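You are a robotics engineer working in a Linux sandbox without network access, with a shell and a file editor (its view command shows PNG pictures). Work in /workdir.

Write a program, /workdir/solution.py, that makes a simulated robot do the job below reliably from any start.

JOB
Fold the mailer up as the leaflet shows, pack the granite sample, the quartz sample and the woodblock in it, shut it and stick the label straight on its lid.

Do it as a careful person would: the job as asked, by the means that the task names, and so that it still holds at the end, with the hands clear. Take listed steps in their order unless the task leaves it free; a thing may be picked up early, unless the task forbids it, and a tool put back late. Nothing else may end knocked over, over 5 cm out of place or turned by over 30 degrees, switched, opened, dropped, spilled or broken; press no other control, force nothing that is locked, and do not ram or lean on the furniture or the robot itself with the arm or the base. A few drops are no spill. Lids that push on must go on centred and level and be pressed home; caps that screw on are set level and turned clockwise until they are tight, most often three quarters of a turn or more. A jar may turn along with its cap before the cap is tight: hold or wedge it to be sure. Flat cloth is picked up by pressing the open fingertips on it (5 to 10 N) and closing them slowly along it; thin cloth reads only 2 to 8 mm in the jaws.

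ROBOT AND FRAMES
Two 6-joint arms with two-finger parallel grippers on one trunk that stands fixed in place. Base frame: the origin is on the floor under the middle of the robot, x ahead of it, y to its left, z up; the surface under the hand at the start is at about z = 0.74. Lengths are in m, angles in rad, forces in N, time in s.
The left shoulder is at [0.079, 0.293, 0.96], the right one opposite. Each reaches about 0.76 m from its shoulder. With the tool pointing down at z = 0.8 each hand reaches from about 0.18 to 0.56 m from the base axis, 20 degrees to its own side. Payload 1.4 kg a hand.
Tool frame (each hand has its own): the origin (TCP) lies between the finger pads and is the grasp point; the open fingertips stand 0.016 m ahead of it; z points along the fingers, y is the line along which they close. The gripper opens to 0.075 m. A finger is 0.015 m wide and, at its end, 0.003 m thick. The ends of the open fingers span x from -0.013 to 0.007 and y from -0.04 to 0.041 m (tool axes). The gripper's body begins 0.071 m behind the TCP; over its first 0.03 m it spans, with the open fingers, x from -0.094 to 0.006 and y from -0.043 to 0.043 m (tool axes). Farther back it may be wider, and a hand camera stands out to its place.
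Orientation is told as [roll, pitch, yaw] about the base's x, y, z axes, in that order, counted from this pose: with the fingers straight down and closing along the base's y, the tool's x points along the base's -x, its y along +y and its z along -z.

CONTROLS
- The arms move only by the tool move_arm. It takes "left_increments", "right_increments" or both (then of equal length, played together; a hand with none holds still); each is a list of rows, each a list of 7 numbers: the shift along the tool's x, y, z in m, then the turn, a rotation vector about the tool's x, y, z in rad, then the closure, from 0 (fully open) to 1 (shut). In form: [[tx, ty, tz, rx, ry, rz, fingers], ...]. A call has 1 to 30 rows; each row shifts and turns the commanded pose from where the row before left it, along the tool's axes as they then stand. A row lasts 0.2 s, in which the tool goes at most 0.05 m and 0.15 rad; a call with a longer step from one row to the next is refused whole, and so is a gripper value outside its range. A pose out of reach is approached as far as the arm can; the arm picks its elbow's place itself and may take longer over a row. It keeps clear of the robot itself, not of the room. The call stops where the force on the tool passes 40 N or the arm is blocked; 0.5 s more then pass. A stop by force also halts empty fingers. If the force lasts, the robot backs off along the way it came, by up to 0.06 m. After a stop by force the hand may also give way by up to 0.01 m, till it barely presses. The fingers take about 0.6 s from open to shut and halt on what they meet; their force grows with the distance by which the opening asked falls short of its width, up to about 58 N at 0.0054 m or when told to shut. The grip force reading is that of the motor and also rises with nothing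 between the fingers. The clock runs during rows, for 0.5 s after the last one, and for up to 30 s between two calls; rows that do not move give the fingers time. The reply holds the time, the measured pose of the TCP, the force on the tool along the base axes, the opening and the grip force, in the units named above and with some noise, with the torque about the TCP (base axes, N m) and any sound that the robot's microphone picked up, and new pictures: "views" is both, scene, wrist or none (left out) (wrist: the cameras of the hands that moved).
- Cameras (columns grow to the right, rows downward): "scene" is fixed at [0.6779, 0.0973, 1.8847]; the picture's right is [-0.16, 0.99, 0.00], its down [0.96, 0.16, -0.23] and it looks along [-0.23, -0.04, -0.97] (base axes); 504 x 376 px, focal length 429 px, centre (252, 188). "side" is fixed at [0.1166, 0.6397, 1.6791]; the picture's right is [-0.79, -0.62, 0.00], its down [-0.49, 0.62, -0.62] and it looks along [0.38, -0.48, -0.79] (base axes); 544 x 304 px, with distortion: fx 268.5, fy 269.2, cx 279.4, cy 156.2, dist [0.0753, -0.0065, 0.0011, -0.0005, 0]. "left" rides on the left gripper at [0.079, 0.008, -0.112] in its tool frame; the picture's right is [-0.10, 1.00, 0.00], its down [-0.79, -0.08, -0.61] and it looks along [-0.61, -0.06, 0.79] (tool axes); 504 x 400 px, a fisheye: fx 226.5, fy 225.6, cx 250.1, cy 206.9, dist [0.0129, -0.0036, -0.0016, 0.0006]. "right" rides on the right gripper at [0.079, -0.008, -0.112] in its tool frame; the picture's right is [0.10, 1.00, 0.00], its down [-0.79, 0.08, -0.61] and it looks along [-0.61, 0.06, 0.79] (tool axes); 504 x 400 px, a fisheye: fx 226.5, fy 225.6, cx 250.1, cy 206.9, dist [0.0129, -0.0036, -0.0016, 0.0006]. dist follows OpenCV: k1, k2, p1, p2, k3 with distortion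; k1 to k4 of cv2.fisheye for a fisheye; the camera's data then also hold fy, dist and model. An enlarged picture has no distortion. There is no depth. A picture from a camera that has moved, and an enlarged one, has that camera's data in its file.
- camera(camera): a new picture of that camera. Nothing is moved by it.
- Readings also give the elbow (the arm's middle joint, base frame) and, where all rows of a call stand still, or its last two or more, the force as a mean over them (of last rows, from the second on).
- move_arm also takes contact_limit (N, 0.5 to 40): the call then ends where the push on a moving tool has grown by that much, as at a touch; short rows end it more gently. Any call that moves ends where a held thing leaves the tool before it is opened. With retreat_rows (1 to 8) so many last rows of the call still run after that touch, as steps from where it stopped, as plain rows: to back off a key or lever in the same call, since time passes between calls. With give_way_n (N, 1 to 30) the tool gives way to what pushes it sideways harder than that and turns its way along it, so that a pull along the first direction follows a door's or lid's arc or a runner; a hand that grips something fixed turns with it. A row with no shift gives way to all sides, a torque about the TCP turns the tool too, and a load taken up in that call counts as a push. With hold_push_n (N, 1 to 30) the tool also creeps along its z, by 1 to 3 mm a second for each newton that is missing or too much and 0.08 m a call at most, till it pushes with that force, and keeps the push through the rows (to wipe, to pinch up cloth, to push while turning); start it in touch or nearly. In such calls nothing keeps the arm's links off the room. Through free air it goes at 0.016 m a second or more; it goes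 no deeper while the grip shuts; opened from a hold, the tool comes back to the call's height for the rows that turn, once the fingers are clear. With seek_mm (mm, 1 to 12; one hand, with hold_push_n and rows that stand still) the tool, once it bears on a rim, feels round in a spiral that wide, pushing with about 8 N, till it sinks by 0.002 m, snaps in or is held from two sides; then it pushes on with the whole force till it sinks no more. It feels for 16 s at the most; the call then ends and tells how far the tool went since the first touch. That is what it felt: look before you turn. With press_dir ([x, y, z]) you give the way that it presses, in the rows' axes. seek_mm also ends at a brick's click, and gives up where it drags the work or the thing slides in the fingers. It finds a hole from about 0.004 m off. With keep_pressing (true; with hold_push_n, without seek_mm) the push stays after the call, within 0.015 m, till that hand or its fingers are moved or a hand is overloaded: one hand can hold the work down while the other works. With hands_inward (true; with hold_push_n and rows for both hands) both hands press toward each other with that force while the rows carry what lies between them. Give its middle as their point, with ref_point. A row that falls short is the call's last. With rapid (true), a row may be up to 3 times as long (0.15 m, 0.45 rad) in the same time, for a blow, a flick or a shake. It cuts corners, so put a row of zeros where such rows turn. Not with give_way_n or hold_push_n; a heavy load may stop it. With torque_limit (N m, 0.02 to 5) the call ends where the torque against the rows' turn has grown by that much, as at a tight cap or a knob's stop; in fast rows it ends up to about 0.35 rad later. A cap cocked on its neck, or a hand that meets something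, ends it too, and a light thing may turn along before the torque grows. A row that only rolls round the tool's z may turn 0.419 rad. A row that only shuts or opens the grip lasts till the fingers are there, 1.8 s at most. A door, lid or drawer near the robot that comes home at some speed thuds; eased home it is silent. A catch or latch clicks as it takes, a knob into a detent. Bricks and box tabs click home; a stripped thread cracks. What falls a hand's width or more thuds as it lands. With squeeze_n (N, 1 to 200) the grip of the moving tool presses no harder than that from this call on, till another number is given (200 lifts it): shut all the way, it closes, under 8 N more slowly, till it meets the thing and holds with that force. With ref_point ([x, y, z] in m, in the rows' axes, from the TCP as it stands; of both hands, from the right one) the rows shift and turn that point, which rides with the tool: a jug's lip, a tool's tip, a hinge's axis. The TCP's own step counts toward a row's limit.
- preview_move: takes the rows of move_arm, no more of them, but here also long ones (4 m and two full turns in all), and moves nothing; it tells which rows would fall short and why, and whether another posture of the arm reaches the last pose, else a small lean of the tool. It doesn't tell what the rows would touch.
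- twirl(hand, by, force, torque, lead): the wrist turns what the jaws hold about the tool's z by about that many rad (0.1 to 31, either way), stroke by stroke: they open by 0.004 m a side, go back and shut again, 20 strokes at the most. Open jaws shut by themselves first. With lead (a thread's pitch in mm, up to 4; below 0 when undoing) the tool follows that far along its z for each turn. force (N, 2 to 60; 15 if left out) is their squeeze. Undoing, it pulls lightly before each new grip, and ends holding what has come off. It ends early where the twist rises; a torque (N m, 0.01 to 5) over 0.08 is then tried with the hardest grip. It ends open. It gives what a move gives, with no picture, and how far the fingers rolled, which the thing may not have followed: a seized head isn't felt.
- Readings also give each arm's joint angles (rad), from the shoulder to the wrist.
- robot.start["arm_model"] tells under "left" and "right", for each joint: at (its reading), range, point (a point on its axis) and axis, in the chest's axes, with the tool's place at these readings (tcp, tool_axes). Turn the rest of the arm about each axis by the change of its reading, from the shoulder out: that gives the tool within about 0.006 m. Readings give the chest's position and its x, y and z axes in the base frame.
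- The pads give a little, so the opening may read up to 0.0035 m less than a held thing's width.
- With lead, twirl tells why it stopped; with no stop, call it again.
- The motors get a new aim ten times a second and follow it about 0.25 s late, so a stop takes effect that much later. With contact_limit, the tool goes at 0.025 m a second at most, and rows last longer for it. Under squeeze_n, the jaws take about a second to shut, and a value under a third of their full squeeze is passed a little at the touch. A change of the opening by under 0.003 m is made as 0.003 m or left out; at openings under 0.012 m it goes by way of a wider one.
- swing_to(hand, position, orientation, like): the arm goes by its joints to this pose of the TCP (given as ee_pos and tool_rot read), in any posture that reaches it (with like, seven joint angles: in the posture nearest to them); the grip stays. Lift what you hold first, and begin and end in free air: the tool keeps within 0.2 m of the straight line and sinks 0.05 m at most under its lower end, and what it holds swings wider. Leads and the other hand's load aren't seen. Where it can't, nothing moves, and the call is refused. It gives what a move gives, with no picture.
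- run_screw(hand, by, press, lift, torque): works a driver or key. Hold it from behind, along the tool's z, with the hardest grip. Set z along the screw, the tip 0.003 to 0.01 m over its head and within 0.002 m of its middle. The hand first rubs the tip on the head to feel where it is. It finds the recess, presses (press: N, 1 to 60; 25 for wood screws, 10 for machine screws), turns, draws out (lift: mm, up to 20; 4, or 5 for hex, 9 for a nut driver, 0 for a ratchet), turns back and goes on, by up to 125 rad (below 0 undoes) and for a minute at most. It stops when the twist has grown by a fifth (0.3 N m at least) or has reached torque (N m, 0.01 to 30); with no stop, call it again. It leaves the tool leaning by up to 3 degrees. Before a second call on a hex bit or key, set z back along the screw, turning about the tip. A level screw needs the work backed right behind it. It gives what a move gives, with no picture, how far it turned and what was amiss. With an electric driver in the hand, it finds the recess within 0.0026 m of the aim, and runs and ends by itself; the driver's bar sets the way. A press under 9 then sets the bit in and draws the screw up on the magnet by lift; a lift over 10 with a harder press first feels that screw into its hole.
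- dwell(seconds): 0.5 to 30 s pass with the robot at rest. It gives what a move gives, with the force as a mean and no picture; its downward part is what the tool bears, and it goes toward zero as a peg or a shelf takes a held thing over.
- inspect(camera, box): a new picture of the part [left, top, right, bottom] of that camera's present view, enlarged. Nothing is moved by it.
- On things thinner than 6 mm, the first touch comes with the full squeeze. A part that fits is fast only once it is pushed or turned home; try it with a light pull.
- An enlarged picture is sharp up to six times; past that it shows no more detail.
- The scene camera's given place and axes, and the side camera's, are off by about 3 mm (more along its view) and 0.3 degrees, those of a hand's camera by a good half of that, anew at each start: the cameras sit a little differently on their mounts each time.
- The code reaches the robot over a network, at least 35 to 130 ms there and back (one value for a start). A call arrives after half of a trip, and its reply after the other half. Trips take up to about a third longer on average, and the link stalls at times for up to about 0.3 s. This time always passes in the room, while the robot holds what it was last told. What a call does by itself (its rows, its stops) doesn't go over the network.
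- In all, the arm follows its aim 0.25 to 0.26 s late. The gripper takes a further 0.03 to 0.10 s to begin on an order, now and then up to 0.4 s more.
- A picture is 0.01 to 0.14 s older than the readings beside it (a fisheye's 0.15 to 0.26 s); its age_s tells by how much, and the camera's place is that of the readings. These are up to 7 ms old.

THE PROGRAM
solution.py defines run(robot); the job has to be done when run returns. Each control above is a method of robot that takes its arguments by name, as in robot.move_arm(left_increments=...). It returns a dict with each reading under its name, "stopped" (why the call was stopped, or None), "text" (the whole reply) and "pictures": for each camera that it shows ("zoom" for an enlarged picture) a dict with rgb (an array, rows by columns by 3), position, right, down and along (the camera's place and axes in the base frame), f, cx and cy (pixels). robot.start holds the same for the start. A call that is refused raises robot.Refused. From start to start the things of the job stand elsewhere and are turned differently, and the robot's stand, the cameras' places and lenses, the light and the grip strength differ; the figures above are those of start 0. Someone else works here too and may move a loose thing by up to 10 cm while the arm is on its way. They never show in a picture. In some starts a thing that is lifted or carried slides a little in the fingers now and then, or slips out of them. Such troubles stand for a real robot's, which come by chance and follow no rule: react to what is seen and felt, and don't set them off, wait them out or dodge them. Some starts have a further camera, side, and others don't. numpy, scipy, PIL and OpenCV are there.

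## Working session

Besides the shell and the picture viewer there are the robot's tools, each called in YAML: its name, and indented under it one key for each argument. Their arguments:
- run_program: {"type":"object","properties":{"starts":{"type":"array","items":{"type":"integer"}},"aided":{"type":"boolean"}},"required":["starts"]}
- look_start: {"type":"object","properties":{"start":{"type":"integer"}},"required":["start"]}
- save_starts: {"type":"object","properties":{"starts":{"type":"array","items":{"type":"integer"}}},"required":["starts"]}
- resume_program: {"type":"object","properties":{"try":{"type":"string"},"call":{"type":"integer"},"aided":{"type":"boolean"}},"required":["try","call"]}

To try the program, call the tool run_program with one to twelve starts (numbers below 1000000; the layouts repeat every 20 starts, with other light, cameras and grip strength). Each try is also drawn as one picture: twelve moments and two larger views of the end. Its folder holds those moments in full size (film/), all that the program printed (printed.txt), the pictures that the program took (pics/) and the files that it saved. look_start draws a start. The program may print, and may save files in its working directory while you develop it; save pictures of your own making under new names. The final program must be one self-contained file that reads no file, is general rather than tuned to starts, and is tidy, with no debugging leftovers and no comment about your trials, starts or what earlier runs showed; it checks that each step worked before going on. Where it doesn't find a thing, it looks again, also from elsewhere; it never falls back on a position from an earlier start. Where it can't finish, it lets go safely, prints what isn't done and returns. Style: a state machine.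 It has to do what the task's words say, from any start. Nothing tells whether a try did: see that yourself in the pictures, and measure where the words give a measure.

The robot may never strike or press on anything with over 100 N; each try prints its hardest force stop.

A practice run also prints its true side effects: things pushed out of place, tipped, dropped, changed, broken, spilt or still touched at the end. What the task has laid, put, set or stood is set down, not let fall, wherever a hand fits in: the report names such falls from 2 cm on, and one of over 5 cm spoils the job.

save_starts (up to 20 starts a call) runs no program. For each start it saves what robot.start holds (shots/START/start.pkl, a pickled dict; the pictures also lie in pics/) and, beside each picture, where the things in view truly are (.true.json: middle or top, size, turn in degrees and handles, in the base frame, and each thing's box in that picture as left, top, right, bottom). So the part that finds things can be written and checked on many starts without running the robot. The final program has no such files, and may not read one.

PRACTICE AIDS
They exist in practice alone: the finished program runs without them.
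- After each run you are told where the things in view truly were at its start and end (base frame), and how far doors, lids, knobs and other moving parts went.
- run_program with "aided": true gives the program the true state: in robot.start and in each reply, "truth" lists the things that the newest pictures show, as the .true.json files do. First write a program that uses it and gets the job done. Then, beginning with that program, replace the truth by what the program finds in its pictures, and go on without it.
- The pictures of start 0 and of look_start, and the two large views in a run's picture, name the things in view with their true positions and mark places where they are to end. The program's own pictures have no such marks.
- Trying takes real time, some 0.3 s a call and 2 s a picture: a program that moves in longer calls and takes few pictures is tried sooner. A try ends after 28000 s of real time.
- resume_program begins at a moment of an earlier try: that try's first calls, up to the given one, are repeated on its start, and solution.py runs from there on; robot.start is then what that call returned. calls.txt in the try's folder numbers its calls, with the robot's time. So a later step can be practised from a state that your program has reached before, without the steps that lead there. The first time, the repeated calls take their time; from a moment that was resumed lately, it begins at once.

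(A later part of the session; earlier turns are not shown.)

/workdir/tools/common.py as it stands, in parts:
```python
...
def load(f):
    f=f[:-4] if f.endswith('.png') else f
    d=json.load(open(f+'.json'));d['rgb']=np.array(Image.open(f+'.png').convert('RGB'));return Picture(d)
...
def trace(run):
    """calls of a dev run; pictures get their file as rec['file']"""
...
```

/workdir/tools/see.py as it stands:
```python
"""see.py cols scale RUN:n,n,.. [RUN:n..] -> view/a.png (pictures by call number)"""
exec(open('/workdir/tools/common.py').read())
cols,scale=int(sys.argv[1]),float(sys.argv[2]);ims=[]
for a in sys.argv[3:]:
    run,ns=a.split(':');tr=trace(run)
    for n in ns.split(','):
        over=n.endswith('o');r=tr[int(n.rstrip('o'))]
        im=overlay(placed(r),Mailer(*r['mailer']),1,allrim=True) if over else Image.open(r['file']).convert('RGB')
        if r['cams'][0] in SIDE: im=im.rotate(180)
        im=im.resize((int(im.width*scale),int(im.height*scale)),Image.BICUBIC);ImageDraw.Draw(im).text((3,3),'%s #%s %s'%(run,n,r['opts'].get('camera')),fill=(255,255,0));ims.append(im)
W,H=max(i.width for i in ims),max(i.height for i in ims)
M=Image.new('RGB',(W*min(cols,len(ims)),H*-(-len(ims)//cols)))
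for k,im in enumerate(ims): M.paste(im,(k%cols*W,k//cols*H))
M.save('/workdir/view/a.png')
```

```bash
cd /workdir; grep -n "== back_wall" -A22 runs/064_start123/log.txt | cut -c1-260 | head -90; cat old/src_ctx17/j_lid.py | sed -n '85,200p'
```

```text
73:== back_wall #162 t343
74-  look #164 right n=229 rbe 86/86 ro 42/38 pose err [-0.5  2.4  0.3] -0.1 tilt 0
75-hold l [ 45 -15   4] d[ 3 -3  1] F[ -1   0 -20] w0.0/38
76-gripped 2 #167 t354 r [104 105  41] d[ 0  2 -1] F[-1  1  0] w2.3/24 l [ 45 -15   4] d[ 3 -3  0] F[  0   0 -21] w0.0/38
77-cranked #168 t356 r [108  78  58] d[-1  9 -1] F[ 2 -8  4] w2.3/24 l [ 45 -15   4] d[ 3 -2  2] F[  0   5 -21] w0.0/38
78-cranked #169 t358 r [108  51  60] d[-1  7  2] F[ 0 -8  0] w2.3/24 l [ 45 -15   4] d[ 3 -1  2] F[  0   5 -20] w0.0/38
79-   TEXT #170 stopped in row 6 (right hand): the arm was blocked; the commanded pose is now the measured one
80-TROUBLE a move was stopped on its way
81-failed #172 t362 r [104  34  56] d[ 0 -1  0] F[ 0 -1 -1] w2.3/24 | fron=86 back=75 lfe=83 rfe=81 rbe=82 ro=38 rt=32 ri=1 | pose err [ 1.4 -5.6 -1.7] 0.9 tilt 1
82-  look #180 None n=76 fron 87/79 pose err [ -5.5  19.5 -28.7] -0.2 tilt 29
83-  look #184 right n=174 fron 87/79 rbe 86/81 ro 42/34 pose err [  2.3  13.9 -28.9] -0.1 tilt 29
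84-slid r [ 66 -22   4] d[-7  5  6] F[  4  -4 -12] w0.0/41 l [-33 -29   4] d[-2  1  0] F[ 1 -4 -9] w0.0/42
85-  look #193 right n=104 fron 87/79 lo 43/39 rbe 86/81 ro 42/36 pose err [ -2.5  20.  -30.5] 0.1 tilt 31
86-  stroke (0.431 0.065 -94) -> (0.395 0.050 -90) miss [ 1.  -2.8] -0.9
87:== back_wall #193 t394
88-  look #199 right n=124 fron 87/79 back -13/31 rbe 84/81 ro 42/36 pose err [ -3.6  20.  -30.5] -0.2 tilt 31
89-hold l [ 45 -15   4] d[ 1 -1  0] F[  1   0 -21] w0.0/43
90-gripped 2 #202 t419 r [104 105  41] d[0 3 0] F[0 0 0] w0.0/28 l [ 45 -15   4] d[ 2 -2  0] F[  0   0 -21] w0.0/43
91-TROUBLE the back wall's ear is not in the jaws
92-failed #203 t419 r [104 105  41] d[0 3 0] F[0 0 0] w0.0/28 l [ 45 -15   4] d[ 2 -2  0] F[  0   0 -21] w0.0/43 | fron=79 back=24 lfe=83 rfe=81 rbe=81 ro=36 rt=29 rw=-2 | pose err [-3.8 28.   0.5] -0.2 tilt 0
93-  look #209 None n=87 lo 43/39 ro 42/36 pose err [ -3.2  17.  -27.6] -0.3 tilt 28
94:== back_wall #209 t429
95-  look #213 right n=179 fron 87/79 back 0/28 rbe 81/81 ro 42/36 pose err [ -2.3  -6.9 -27.1] -0.5 tilt 28
96-hold l [ 45 -15   4] d[ 1 -1  0] F[  0   1 -20] w0.0/43
97-gripped 2 #216 t445 r [104 105  41] d[ 1 -2 -5] F[0 0 0] w3.0/6 l [ 45 -15   4] d[ 1 -1  0] F[ -1   0 -20] w0.0/44
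98-gripped 7 #217 t447 r [104 105  41] d[ 0 -2 -5] F[0 1 0] w3.0/6 l [ 45 -15   4] d[ 1 -1  0] F[  0   0 -20] w0.0/43
99-gripped 12 #218 t449 r [104 105  41] d[ 1 -2 -5] F[0 0 0] w2.9/10 l [ 45 -15   4] d[ 1 -1  0] F[ -1   0 -20] w0.0/43
100-cranked #219 t452 r [108  78  58] d[-3 -4 -4] F[ 0 -6  2] w3.2/13 l [ 45 -15   4] d[2 0 1] F[ -1   4 -20] w0.0/44
101-cranked #220 t454 r [108  51  60] d[ 1  1 -4] F[ 0 -6  1] w3.1/12 l [ 45 -15   4] d[1 0 1] F[  0   3 -18] w0.0/43
102-cranked #221 t455 r [105  31  53] d[ 2 11  3] F[ 1 -9  0] w2.9/10 l [ 45 -15   4] d[ 2 -1  1] F[  0   4 -22] w0.0/43
103-cranked #222 t457 r [101  17  41] d[ 5 23 13] F[-3 -8 -8] w2.7/10 l [ 45 -15   4] d[ 1 -2  0] F[  1   5 -20] w0.0/43
104-cranked #223 t459 r [101  17  41] d[ 5 17  9] F[ -1  -8 -11] w2.9/10 l [ 45 -15   4] d[ 0 -1  1] F[  2   5 -21] w0.0/44
105-cranked #224 t461 r [101  17  41] d[ 5 17  9] F[ -2  -7 -12] w2.9/11 l [ 45 -15   4] d[ 1 -2  1] F[  0   6 -22] w0.0/43
106-TROUBLE the back wall does not stand up
107-failed #225 t461 r [101  17  41] d[ 5 17  9] F[ -2  -7 -12] w2.9/11 l [ 45 -15   4] d[ 1 -2  1] F[  0   6 -22] w0.0/43 | fron=79 back=92 lid=-23 lfe=83 rfe=80 rbe=88 ro=30 rt=29 rw=-3 | pose err [-4.5  1.   0.9] 2.5 tilt 0
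108-  look #231 None n=441 lo 43/39 ro 42/32 pose err [ 0.5 -2.8  0.5] 0.4 tilt 0
109:== back_wall #231 t471
110-  look #233 right n=114 fron 87/79 back 37/44 lid 0/-8 rbe 80/87 ro 42/32 pose err [ 0.3 -8.1  0.2] 0.7 tilt 0
111-hold l [ 45 -15   4] d[ 1 -1  0] F[ -1   1 -19] w0.0/43
112-gripped 2 #236 t486 r [108  71  59] d[ 2 -2 -5] F[0 0 0] w3.0/4 l [ 45 -15   4] d[1 0 0] F[ -1   0 -19] w0.0/43
113-gripped 7 #237 t488 r [108  71  59] d[ 2 -2 -5] F[1 0 0] w2.9/4 l [ 45 -15   4] d[1 0 0] F[ -1   0 -19] w0.0/43
114-gripped 12 #238 t490 r [108  71  59] d[ 2 -2 -4] F[ 0  0 -1] w2.7/14 l [ 45 -15   4] d[1 0 0] F[ -1   0 -19] w0.0/43
115-cranked #239 t492 r [108  51  60] d[ 0 -7 -8] F[ 2 -6  0] w2.9/14 l [ 45 -15   4] d[2 1 1] F[ -1   4 -19] w0.0/42
116-cranked #240 t494 r [105  31  53] d[ 1  2 -5] F[ 1 -6  0] w2.6/13 l [ 45 -15   4] d[ 2 -1  1] F[ -1   3 -20] w0.0/43
117-cranked #241 t496 r [101  17  41] d[1 9 1] F[ 0 -6 -1] w2.7/13 l [ 45 -15   4] d[1 0 1] F[  0   2 -20] w0.0/43
118-cranked #242 t497 r [101  17  41] d[ 2  4 -2] F[ 0 -5 -2] w2.7/14 l [ 45 -15   4] d[ 2 -2  0] F[ -1   3 -20] w0.0/43
119-pressed #244 t500 r [101  17  41] d[ 1  1 -6] F[ 0 -1 -6] w2.1/56 l [ 45 -15   4] d[ 1 -2 -1] F[  0   0 -20] w0.0/43
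120-held #245 t503 r [101  17  41] d[ 2  1 -6] F[-1 -1 -7] w2.1/56
121-== first_side #246 t504
122-  look #248 left n=224 fron 87/79 back 94/91 lo 39/? rbe 80/87 ro 42/32 pose err [-2.2 -1.4  1.2] 0.7 tilt 0
123-stood #250 t510 l [ 82 -12 112] d[-2  1  2] F[0 0 0] w70.3/0 r [-102   13   41] d[-2  0 -6] F[ 1  1 -7] w2.1/56 | lfe=88 lo=84 lt=37 li=5 rfe=80 rbe=87 ro=32 rt=29 | pose err [-2.2 -1.4  1.2] 0.7 tilt 0
124-creasing #252 t515 l [ 93 -12  68] d[-14  -1   5] F[  1   2 -10] w47.3/0 r [-102   13   41] d[-1  1 -6] F[ 0 -1 -6] w2.1/56 | lfe=86 lbe=89 lo=72 lt=76 li=26 rfe=80 rbe=87 ro=32 rt=29 | pose err [-2.2 -1.4  1.2] 0.7 tilt 0
125-creased #254 t525 l [ 93 -12  68] d[-14  -1   4] F[ 1  1 -8] w47.3/1 r [-102   13   41] d[-1  0 -6] F[ 0  0 -7] w2.1/56 | lfe=85 lbe=89 lo=71 lt=76 li=30 rfe=80 rbe=87 ro=32 rt=29 | pose err [-2.2 -1.4  1.2] 0.7 tilt 0
126-rolling #256 t527 l [ 75 -12  68] d[-1 -2  1] F[-1  1 -5] w50.2/0 r [-102   13   41] d[-2  0 -6] F[ 1  0 -8] w2.1/56 | lfe=95 lbe=89 lo=76 lt=75 li=30 rfe=80 rbe=87 ro=32 rt=29 | pose err [-2.2 -1.4  1.2] 0.7 tilt 0
127-   TEXT #257 stopped in row 15 (left hand): the force on the tool passed its limit at 43 N (the readings are from after the stop); the commanded pose is now the measured one
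128-TROUBLE a move was stopped on its way
129-failed #259 t532 l [74 -2 54] d[0 0 0] F[ 0  0 -2] w35.4/2 | lfe=89 lbe=89 lo=87 lt=33 li=95 rfe=81 rbe=87 ro=32 rt=29 | pose err [-5.6 -7.7  0.2] 2.7 tilt 0
130-  look #267 None n=414 lo 46/49 lt 54/24 li 0/61 pose err [0.  3.7 1. ] -0.0 tilt 0
131:== back_wall #267 t542
132-  look #269 right n=124 back 39/45 lid 0/-10 li 0/61 rbe 81/87 ro 42/30 pose err [-1.9  2.   1.1] -0.2 tilt 0
133-hold l [ 45 -15   4] d[ 2 -3  0] F[ -1   0 -20] w0.0/43
134-gripped 2 #272 t569 r [108  66  60] d[ 2 -2 -3] F[0 0 0] w2.9/6 l [ 45 -15   4] d[ 2 -3  0] F[  0   0 -21] w0.0/42
135-gripped 7 #273 t571 r [108  66  60] d[ 2 -2 -3] F[0 0 0] w2.9/6 l [ 45 -15   4] d[ 2 -3  0] F[  0   0 -21] w0.0/43
136-gripped 12 #274 t573 r [108  66  60] d[ 2 -2 -3] F[ 0  0 -1] w2.7/11 l [ 45 -15   4] d[ 2 -3  0] F[  0   0 -21] w0.0/43
137-cranked #275 t574 r [108  51  60] d[  1 -11  -5] F[ 0 -4  0] w2.7/11 l [ 45 -15   4] d[ 2 -1  1] F[  0   5 -21] w0.0/43
138-cranked #276 t576 r [105  31  53] d[ 1  0 -2] F[ 0 -4 -3] w2.7/10 l [ 45 -15   4] d[ 2 -1  1] F[  1   2 -21] w0.0/43
139-cranked #277 t578 r [101  17  41] d[1 6 5] F[-2 -2 -5] w2.7/11 l [ 45 -15   4] d[ 2 -1  1] F[  0   2 -21] w0.0/43
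140-cranked #278 t579 r [101  17  41] d[1 2 1] F[-1 -4 -3] w2.7/11 l [ 45 -15   4] d[ 3 -2  1] F[  0   3 -21] w0.0/43
141-pressed #280 t582 r [101  17  41] d[ 2 -1 -3] F[ -1   1 -10] w2.1/56 l [ 45 -15   4] d[ 2 -3  0] F[  1   0 -21] w0.0/43
142-held #281 t585 r [101  17  41] d[ 2 -1 -2] F[ -1   1 -11] w2.1/56
143-== first_side #282 t586
144-TROUBLE the mailer is not to be made out
145-failed #289 t590 l [190 -12 150] d[-1  2  2] F[0 0 0] w24.1/0 r [-101   17   41] d[-1 -1 -3] F[  1   1 -10] w2.1/56 | fron=85 back=92 li=61 rfe=81 rbe=88 ro=31 rt=29 rw=-1 | pose err [-1.9  2.   1.1] -0.2 tilt 0
146:== back_wall #307 t619
147-  look #309 right n=48 back 90/44 li 0/61 rfe 82/78 rbe 90/87 ro 42/31 pose err [-0.6  3.   0.8] -1.2 tilt 0
148-hold l [ 45 -15   4] d[ 3 -4  0] F[ -1   1 -21] w0.0/43
149-gripped 2 #312 t632 r [101  19  43] d[ 4 -1 -4] F[0 0 0] w0.0/32 l [ 45 -15   4] d[ 3 -4  0] F[  0   0 -22] w0.0/43
150-TROUBLE the back wall's ear is not in the jaws
151-failed #313 t632 r [101  19  43] d[ 4 -1 -4] F[0 0 0] w0.0/32 l [ 45 -15   4] d[ 3 -4  0] F[  0   0 -22] w0.0/43 | fron=85 back=44 lfe=83 lo=48 rfe=78 rbe=87 ro=31 rt=29 rw=-1 | pose err [-0.6  3.   0.8] -1.2 tilt 0
152-  look #319 None n=71 lo 0/47 lt 0/24 li 0/61 pose err [-0.1  4.3  0.7] 0.2 tilt 0
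        self.work([grip(a, force=1) for a in sweep(start, 105, 6)], rest=1)
        self.note("cranked", (self.hand, "side"))
        if np.linalg.norm(self.place_of(self.hand) - self.aim_of(self.hand)) > 28:
            raise Trouble("the tuck flap does not bend over")
        self.rig.wait(10)
        self.work([grip(a) for a in sweep(105, 60, 8)] + [dict(gap=30, rows=3), grip(60, 60)], rest=1)
        self.note("tuck bent", (self.hand, "side"))
        self.mailer = self.mailer.folded({"lid": -5, "tuck": 59})
        return "shut"

    def astride(self, lid, tuck, gap=46, bending=2.6, closing=0.0, further=0.0):
        """The waypoint with one fingertip on the tuck flap and the other finger behind the lid."""
        flap, swing = self.tuck_flap(lid, 40), np.interp(lid, (5, 60), (-4, 28))
        radius = np.interp(lid, (10, 50, 70), (45, 43, 34)) + further
        return dict(at=flap.at(lid + tuck, radius, 1.5) + (0, 0, 3), tool=rot(EY, -math.radians(swing)) @ tool(90, 42), gap=gap, pad=1,
                    push=flap.push(lid + tuck, 0, bending) + COVER.push(lid, 0, closing), rows=3)

    def give_up_lid(self, why):
        """Lets the lid come back and takes the hand out of its way."""
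        self.work([dict(push=(0, 0, 0), gap=72, rows=3), dict(at=(40, min(self.aim_of(self.hand)[1] + 20, 10), 240), pace=15)])
        raise Trouble(why)

    def bend_tuck_in(self, lid, tuck):
        """The fingertip lands on the tuck flap and pushes it down; the lid gives way a little meanwhile."""
        for further in (-3, -11):
            first, bending = self.astride(lid, tuck, 68, 0, further=further), 2.6 * 47 / (45 + further)
            above = dict(first, at=first["at"] + (0, 0, 22))
            self.work([above], rest=2)
            miss = (self.place_of(self.hand) - self.aim_of(self.hand)) * (0, 1, 0)
            self.note("over", (self.hand, "side"))
            way = [first, dict(first, push=(0, 0, -2)), self.astride(lid + 6, tuck + 13, 68, 0.85 * bending, further=further)]
            way += [self.astride(lid + shut, bent, gap, bending, further=further)
                    for shut, bent, gap in ((5, max(90, tuck + 25), 66), (4, 102, 64), (3, 114, 62))]
            self.work([dict(point, at=point["at"] - miss) for point in way], rest=2)
            bent = self.glance({"lid": (lid + 4, lid + 19), "tuck": (114, 85, 55)})["tuck"]
            self.note("pushed %.0f" % bent, (self.hand, "side"))
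            if bent > 78 and self.place_of(self.hand)[2] > self.aim_of(self.hand)[2] - 8:
                return
            u, v, z = self.place_of(self.hand)
            self.work([dict(at=(u, v, z), push=(0, 0, 0), rows=2), dict(at=(u, above["at"][1] - 24, z), gap=75, pace=12),
                       dict(at=above["at"] - (0, 24, 0), pace=12)])
        self.give_up_lid("the fingertip has slid off the tuck flap")

    def draw_lid_down(self, start):
        """The jaws draw the lid down until the tuck flap is inside, pulling the harder the more they trail.

        They narrow while the flap's edge passes the front wall, and more so if it has come down on it."""
        marks = start + 8, *(a for a in (17, 26, 35, 44, 52, 59, 65, 70) if a > start + 12)
        for narrowest in (41, 37, 33):
            extra = 0.0
            for lid in marks:
                closing = np.interp(lid - max(start, 0), (10, 20, 35, 45), (1.6, 2.4, 3.0, 3.6)) + extra
                tuck, gap, bending = blend(lid, (35, 44, 52, 62, 72), (
                    (109, 45, 2.7), (111, narrowest, 2.2), (113, narrowest, 1.8), (113, narrowest, 1.8), (108, 46, 1.8)))
                self.work([self.astride(lid, tuck, gap, bending, closing, -3 * (lid < 55))], rest=1, squeeze_n=8)
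                self.note("pushed %d %.1f" % (lid, closing), (self.hand, "side") if lid in (35, 59, 70) else None)
                lag = self.aim_of(self.hand) - self.place_of(self.hand)
                extra = np.clip(extra + 0.09 * lag @ COVER.along(lid + 70), -1, 2.5)
            if lag[2] > -9:
                return
            self.work([self.astride(a, 113, narrowest, 1, 1) for a in (58, 46)], rest=2)
            marks = 46, 52, 59, 65, 70
        self.give_up_lid("the tuck flap has come down on the front wall")

    def shut(self):
        """One fingertip keeps the tuck flap bent in while the other draws the lid down, and then presses it home."""
        self.hand, self.in_work = "right", ("lid", "tuck")
        cover = Flap(COVER.crease + (40, 0, 0), COVER.out, COVER.length, COVER.up)
        self.work([dict(at=(130, -10, 235), tool=(70, 45, 0))], self.let_go_of_front() if self.pressing("left") else (), rest=2)
        self.observe(self.hand, {"lid": (self.angle("lid"), 15, 30, 55), "tuck": 60})
        if self.angle("lid") > 45:
            raise Trouble("the lid hangs too low for its flap to be tucked in")
        self.bend_tuck_in(self.angle("lid"), self.angle("tuck"))
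        self.draw_lid_down(self.angle("lid"))
        self.work([dict(at=cover.at(75, 88, 4.5), tool=rot(EY, -0.2) @ tool(90, 40), pad=-1, push=(0, -1, -3), rows=3),
                   dict(at=cover.at(81, 93, 4.5), tool=(90, 36, 0), gap=50, rows=3)], rest=1)
        self.note("opened", (self.hand, "side"))
        self.work([dict(at=cover.at(90, 95, 3), pace=5, push=(0, 0, -4)), dict(push=(0, 0, -8), rows=2)], rest=2)
        self.note("pressed", (self.hand, "side"))
        if abs(self.place_of(self.hand)[2] - 68) > 7:
            self.give_up_lid("the lid does not go home")
        self.work(self.lift_off("right", 130) + [dict(at=(130, -50, 130), tool=(60, 25, 0))], rest=2, squeeze_n=200)
        self.mailer = self.mailer.folded({"tuck": 88})
        self.observe(self.hand, {"lid": (91, 65, 45, 25)})
        self.note("shut", ("side", "scene"))
        self.require("lid", 84)
        return "take_label"
```

```bash
cd /workdir; sed -n '44,83p' runs/064_start130/log.txt | cut -c1-230; for s in 120 122 124 126 127 128 129 132 133 139; do echo $s; grep -A14 "== front_wall" runs/064_start$s/log.txt | grep -E "look|folded" | tail -2 | cut -c1-200; done
```

```text
  stroke (0.365 0.138 -99) -> (0.358 0.130 -98) miss [0.6 0.7] -0.6
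== start_front #136 t214
== front_wall #137 t215
  look #140 right n=154  pose err [-2.2  0.8 -0.1] 0.3 tilt 0
hold l [37 30  5] d[ 0 -1  4] F[  1   1 -24] w0.0/40
caught #143 t231 r [ 79 -95  36] d[ 1  2 -2] F[3 4 2] w75.1/0 l [37 30  5] d[ 0 -3  3] F[  1  -3 -24] w0.0/40
forced 5.1 #145 t234 r [ 80 -50  50] d[ 2 -3 -1] F[0 5 0] w26.5/3 l [37 30  5] d[ 0 -2  4] F[  1  -4 -14] w0.0/40
forced 5.9 #146 t236 r [ 80 -46  49] d[ 2  0 -2] F[0 5 0] w26.5/2 l [37 30  5] d[ 0 -1  4] F[  2  -4 -14] w0.0/40
forced 6.1 #147 t237 r [ 80 -40  47] d[ 1 -1 -2] F[ 1  5 -1] w26.2/2 l [37 30  5] d[ 0 -2  4] F[  1  -4 -15] w0.0/40
forced 6.4 #148 t239 r [ 80 -33  43] d[ 1 -1 -3] F[ 0  5 -2] w26.2/2 l [37 30  5] d[ 0 -2  4] F[  1  -4 -14] w0.0/40
folded #150 t256 r [ 80 -16  30] d[  0 -10   3] F[-2  6 -9] w26.2/2 l [37 30  5] d[ 1 -1  4] F[  1  -1 -18] w0.0/39
  look #152 right n=297 fron 93/84 rfe -8/-0 pose err [-3.3  2.1  2.6] 0.3 tilt 0
== ears #154 t263
  look #156 right n=425 fron 96/84 rfe -8/-0 pose err [-3.1  2.6  2.7] 0.2 tilt 0
hold l [-60  25   6] d[-1 -1  1] F[  0   0 -20] w0.0/39
ear folded #159 t280 r [ 63 -37  16] d[ 81 -24  -3] F[-16   1  -9] w0.0/40 l [-60  25   6] d[-12   4   2] F[  4   0 -24] w0.0/39
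  look #163 right n=387 fron 100/84 rfe 82/10 pose err [-2.9  2.6  3.6] 0.2 tilt 0
  look #165 right n=259 fron 100/84 pose err [0.1 2.1 2.4] 0.5 tilt 0
pried #167 t296 r [141  85  37] d[-3 -3  4] F[-4  1 -2] w50.5/1 l [-54  15   6] d[-9  9  1] F[  2   0 -21] w0.0/39
  look #169 right n=279 fron 100/84 rbe 18/20 pose err [-0.1  3.   2.7] 0.4 tilt 0
caught #170 t303 r [130  91  31] d[ 2 -3  4] F[-3  2 -2] w31.9/1 l [-54  14   6] d[-9  9  1] F[  2   0 -21] w0.0/39
folded #171 t307 r [60 85 19] d[-2  0  3] F[-2  1 -1] w25.9/0 l [-54  14   6] d[-9 10  1] F[  2  -1 -21] w0.0/39
  look #173 right n=273 fron 100/84 rbe 83/82 pose err [-0.6  4.1  3. ] 0.3 tilt 0
== ears #175 t314
  look #177 left n=402 fron 101/84 rfe 82/10 pose err [-1.8 -0.4 -0.3] -0.4 tilt 0
hold r [-60  25   6] d[-1 -2  1] F[  0   1 -19] w0.0/41
ear folded #180 t330 l [ 63 -36  14] d[-1 -2  0] F[0 0 0] w0.0/40 r [-60  25   6] d[-1 -2  1] F[  0   0 -19] w0.0/41
  look #182 left n=356 fron 103/78 lfe 82/78 rfe 82/10 pose err [-1.7 -0.1  1.2] -0.3 tilt 0
  look #184 left n=250 fron 103/78 rfe 82/10 pose err [-0.9 -0.2  0.3] -0.6 tilt 0
pried #186 t345 l [141  85  37] d[ 5 -1 -1] F[-4  1 -2] w50.8/1 r [-59  25   6] d[-1 -2  1] F[  0   0 -19] w0.0/40
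  look #188 left n=261 fron 103/78 lbe 13/15 rfe 82/10 pose err [-1.4  1.3  0.4] -0.4 tilt 0
caught #189 t352 l [131  90  35] d[-3 -1 -2] F[-2 -1  0] w31.6/1 r [-60  23   6] d[-2  0  1] F[  0  -1 -19] w0.0/41
folded #190 t356 l [60 85 19] d[ 1  1 -3] F[-1  1 -1] w25.7/1 r [-60  23   6] d[-1 -1  1] F[ -1   0 -19] w0.0/41
  look #192 left n=265 fron 103/78 lfe 82/78 lbe 85/87 rfe 82/10 pose err [-1.1  1.2  0.7] 0.4 tilt 0
== straighten #194 t362
  look #196 right n=402 lfe 82/78 rfe 82/10 pose err [-0.8  3.3  1.6] 0.4 tilt 0
slid l [133  17   3] d[-1 -3  1] F[ -4   0 -11] w0.0/41 r [-143  -29    3] d[-2 -2  0] F[-1 -4 -6] w0.0/40
  look #200 right n=330 lfe 82/78 rfe 82/10 pose err [-3.3  0.1  0.7] -0.2 tilt 0
  stroke (0.378 0.132 -91) -> (0.358 0.130 -98) miss [-0.3 -1.7] 0.8
== sides #201 t375
120
  look #113 right n=367 fron 79/79 lfe 0/-8 rfe 82/80 pose err [-0.1  2.3  0.9] -0.2 tilt 0
  look #115 right n=259 lfe 0/-8 pose err [-0.3  0.8 -1. ] -0.1 tilt 0
122
ear folded #96 t189 r [ 63 -41  21] d[ 0 -3  1] F[-1  0 -1] w0.0/44 l [-60  25   6] d[-2 -1  2] F[  0   0 -21] w0.0/44
  look #98 right n=358 fron 81/81 lfe 0/-9 rfe 82/81 pose err [-0.   1.6  0.5] 0.4 tilt 0
124
  look #146 right n=390 fron 89/80 lfe 0/-7 rfe 82/82 pose err [0.5 2.4 1.2] -0.0 tilt 0
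  look #148 right n=259 fron 89/80 lfe 0/-7 pose err [0.9 1.8 0.2] 0.0 tilt 0
126
  look #201 right n=339 fron 84/80 lfe 0/-10 rfe 86/84 pose err [-4.3  3.1  2.9] -0.1 tilt 0
  look #203 right n=258 fron 84/80 lfe 0/-10 pose err [-3.   1.4  2.3] 0.3 tilt 0
127
ear folded #162 t302 r [ 63 -37  16] d[-1 -4  2] F[-2  0  0] w0.0/41 l [-60  25   6] d[-1  0 -3] F[  0  -1 -18] w0.0/44
  look #164 right n=371 fron 98/76 rfe 82/80 pose err [-1.   4.4  2.2] 0.2 tilt 0
128
  look #103 right n=367 fron 80/80 lfe 0/-9 rfe 82/84 pose err [0.7 1.4 1.2] -0.3 tilt 0
  look #105 right n=257 lfe 0/-9 pose err [ 1.3  0.7 -0.4] -0.2 tilt 0
129
ear folded #134 t245 r [ 63 -42  22] d[ 0 -4  0] F[-1  0 -1] w0.0/38 l [-60  25   6] d[-1 -1 -1] F[  0  -1 -20] w0.0/42
  look #136 right n=378 fron 79/80 lfe 0/-8 rfe 82/85 pose err [-2.6  2.5  2.4] 0.2 tilt 0
132
  look #105 right n=389 fron 92/79 rfe 82/81 pose err [-0.8  2.6  1.5] -0.1 tilt 0
  look #107 right n=259 fron 92/79 pose err [-0.   2.5  0.7] -0.0 tilt 0
133
ear folded #145 t256 r [ 63 -42  22] d[ 0 -4  0] F[-1  0 -1] w0.0/40 l [-60  25   6] d[ 1 -2  0] F[ -1   0 -20] w0.0/44
  look #147 right n=379 fron 84/80 lfe 0/-9 rfe 82/83 pose err [-2.8  3.1  1.6] -0.0 tilt 0
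139
ear folded #152 t282 r [ 63 -41  20] d[-1 -4  1] F[-1  0 -1] w0.0/36 l [-60  25   6] d[-2 -1 -2] F[  0   0 -19] w0.0/39
  look #154 right n=353 fron 88/79 lfe 0/-6 rfe 82/82 pose err [-2.3  3.1  2.7] 0.1 tilt 0
```

```bash
cd /workdir; ls runs/064_start130/pics | sed -n '1,200p' | grep -E "^(15[0-9]|16[0-9])" | grep png; python3 tools/see.py 3 1 064_start130:152,156,161,163 2>&1 | tail -3; python3 - <<'E'
import pickle
f=open('/workdir/runs/064_start130/trace.pkl','rb')
while True:
    try: r=pickle.load(f)
    except EOFError: break
    if 156<=r['n']<=163: print(r['n'], r['call'], r.get('t'), r.get('right_ee_pos'), r.get('right_wrist_force'), r.get('stopped'), [ (e['name'],e.get('now')) for e in r.get('truth') or [] if 'now' in e and abs(e['now'])>0.3])
E
```

```text
152_right.png
154_right.png
156_right.png
162_right.png
167_right.png
156 camera None None None None [('mailer right front ear', -0.5), ('mailer left front ear', -0.5), ('mailer front wall', 84.4), ('mailer left wall top', 0.5)]
157 move_arm 270.1 [0.2448, 0.0104, 0.8612] [-0.6, -0.4, -0.9] None [('mailer right front ear', -0.5), ('mailer left wall top', 0.5), ('mailer left front ear', -0.5), ('mailer front wall', 84.3)]
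158 move_arm 275.6 [0.2847, 0.007, 0.7813] [-6.8, -6.8, 9.9] None [('mailer right front ear', 24.8), ('mailer right outer wall', -8.2), ('mailer right wall top', 6.3), ('mailer left outer wall', 2.0), ('mailer left back ear', 1.9), ('mailer left front ear', -0.8), ('mailer left wall top', 0.5), ('mailer front wall', 110.6)]
159 move_arm 279.9 [0.2762, 0.0127, 0.7737] [-3.5, -15.4, 9.0] None [('mailer right front ear', 20.1), ('mailer left outer wall', 2.7), ('mailer right outer wall', -10.8), ('mailer right wall top', 8.1), ('mailer left back ear', 2.5), ('mailer left front ear', -3.2), ('mailer right inner wall', 0.5), ('mailer front wall', 121.7), ('mailer left wall top', 1.0)]
160 move_arm 284.2 [0.3026, 0.0155, 0.8584] [-0.4, 0.5, -0.7] None [('mailer left outer wall', 0.8), ('mailer right front ear', 10.5), ('mailer left back ear', 1.4), ('mailer left wall top', 0.9), ('mailer left front ear', -1.4), ('mailer front wall', 84.5), ('mailer right wall top', 1.2)]
161 camera None None None None [('mailer left outer wall', 0.8), ('mailer right front ear', 10.5), ('mailer left back ear', 1.4), ('mailer left wall top', 0.9), ('mailer left front ear', -1.4), ('mailer front wall', 84.5), ('mailer right wall top', 1.2)]
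162 dwell 285.5 [0.3026, 0.0156, 0.8585] [-0.9, -0.5, 0.2] None [('mailer left outer wall', 0.8), ('mailer right front ear', 10.5), ('mailer left back ear', 1.4), ('mailer left wall top', 0.9), ('mailer left front ear', -1.4), ('mailer front wall', 84.5), ('mailer right wall top', 1.2)]
163 camera None None None None [('mailer left outer wall', 0.8), ('mailer right front ear', 10.5), ('mailer left back ear', 1.4), ('mailer left wall top', 0.9), ('mailer left front ear', -1.4), ('mailer front wall', 84.5), ('mailer right wall top', 1.2)]
```

```bash
cd /workdir; python3 tools/see.py 3 1 064_start130:152,154,162 2>&1 | tail -3
```

```text
    im=overlay(placed(r),Mailer(*r['mailer']),1,allrim=True) if over else Image.open(r['file']).convert('RGB')
                                                                                     ~^^^^^^^^
KeyError: 'file'
```

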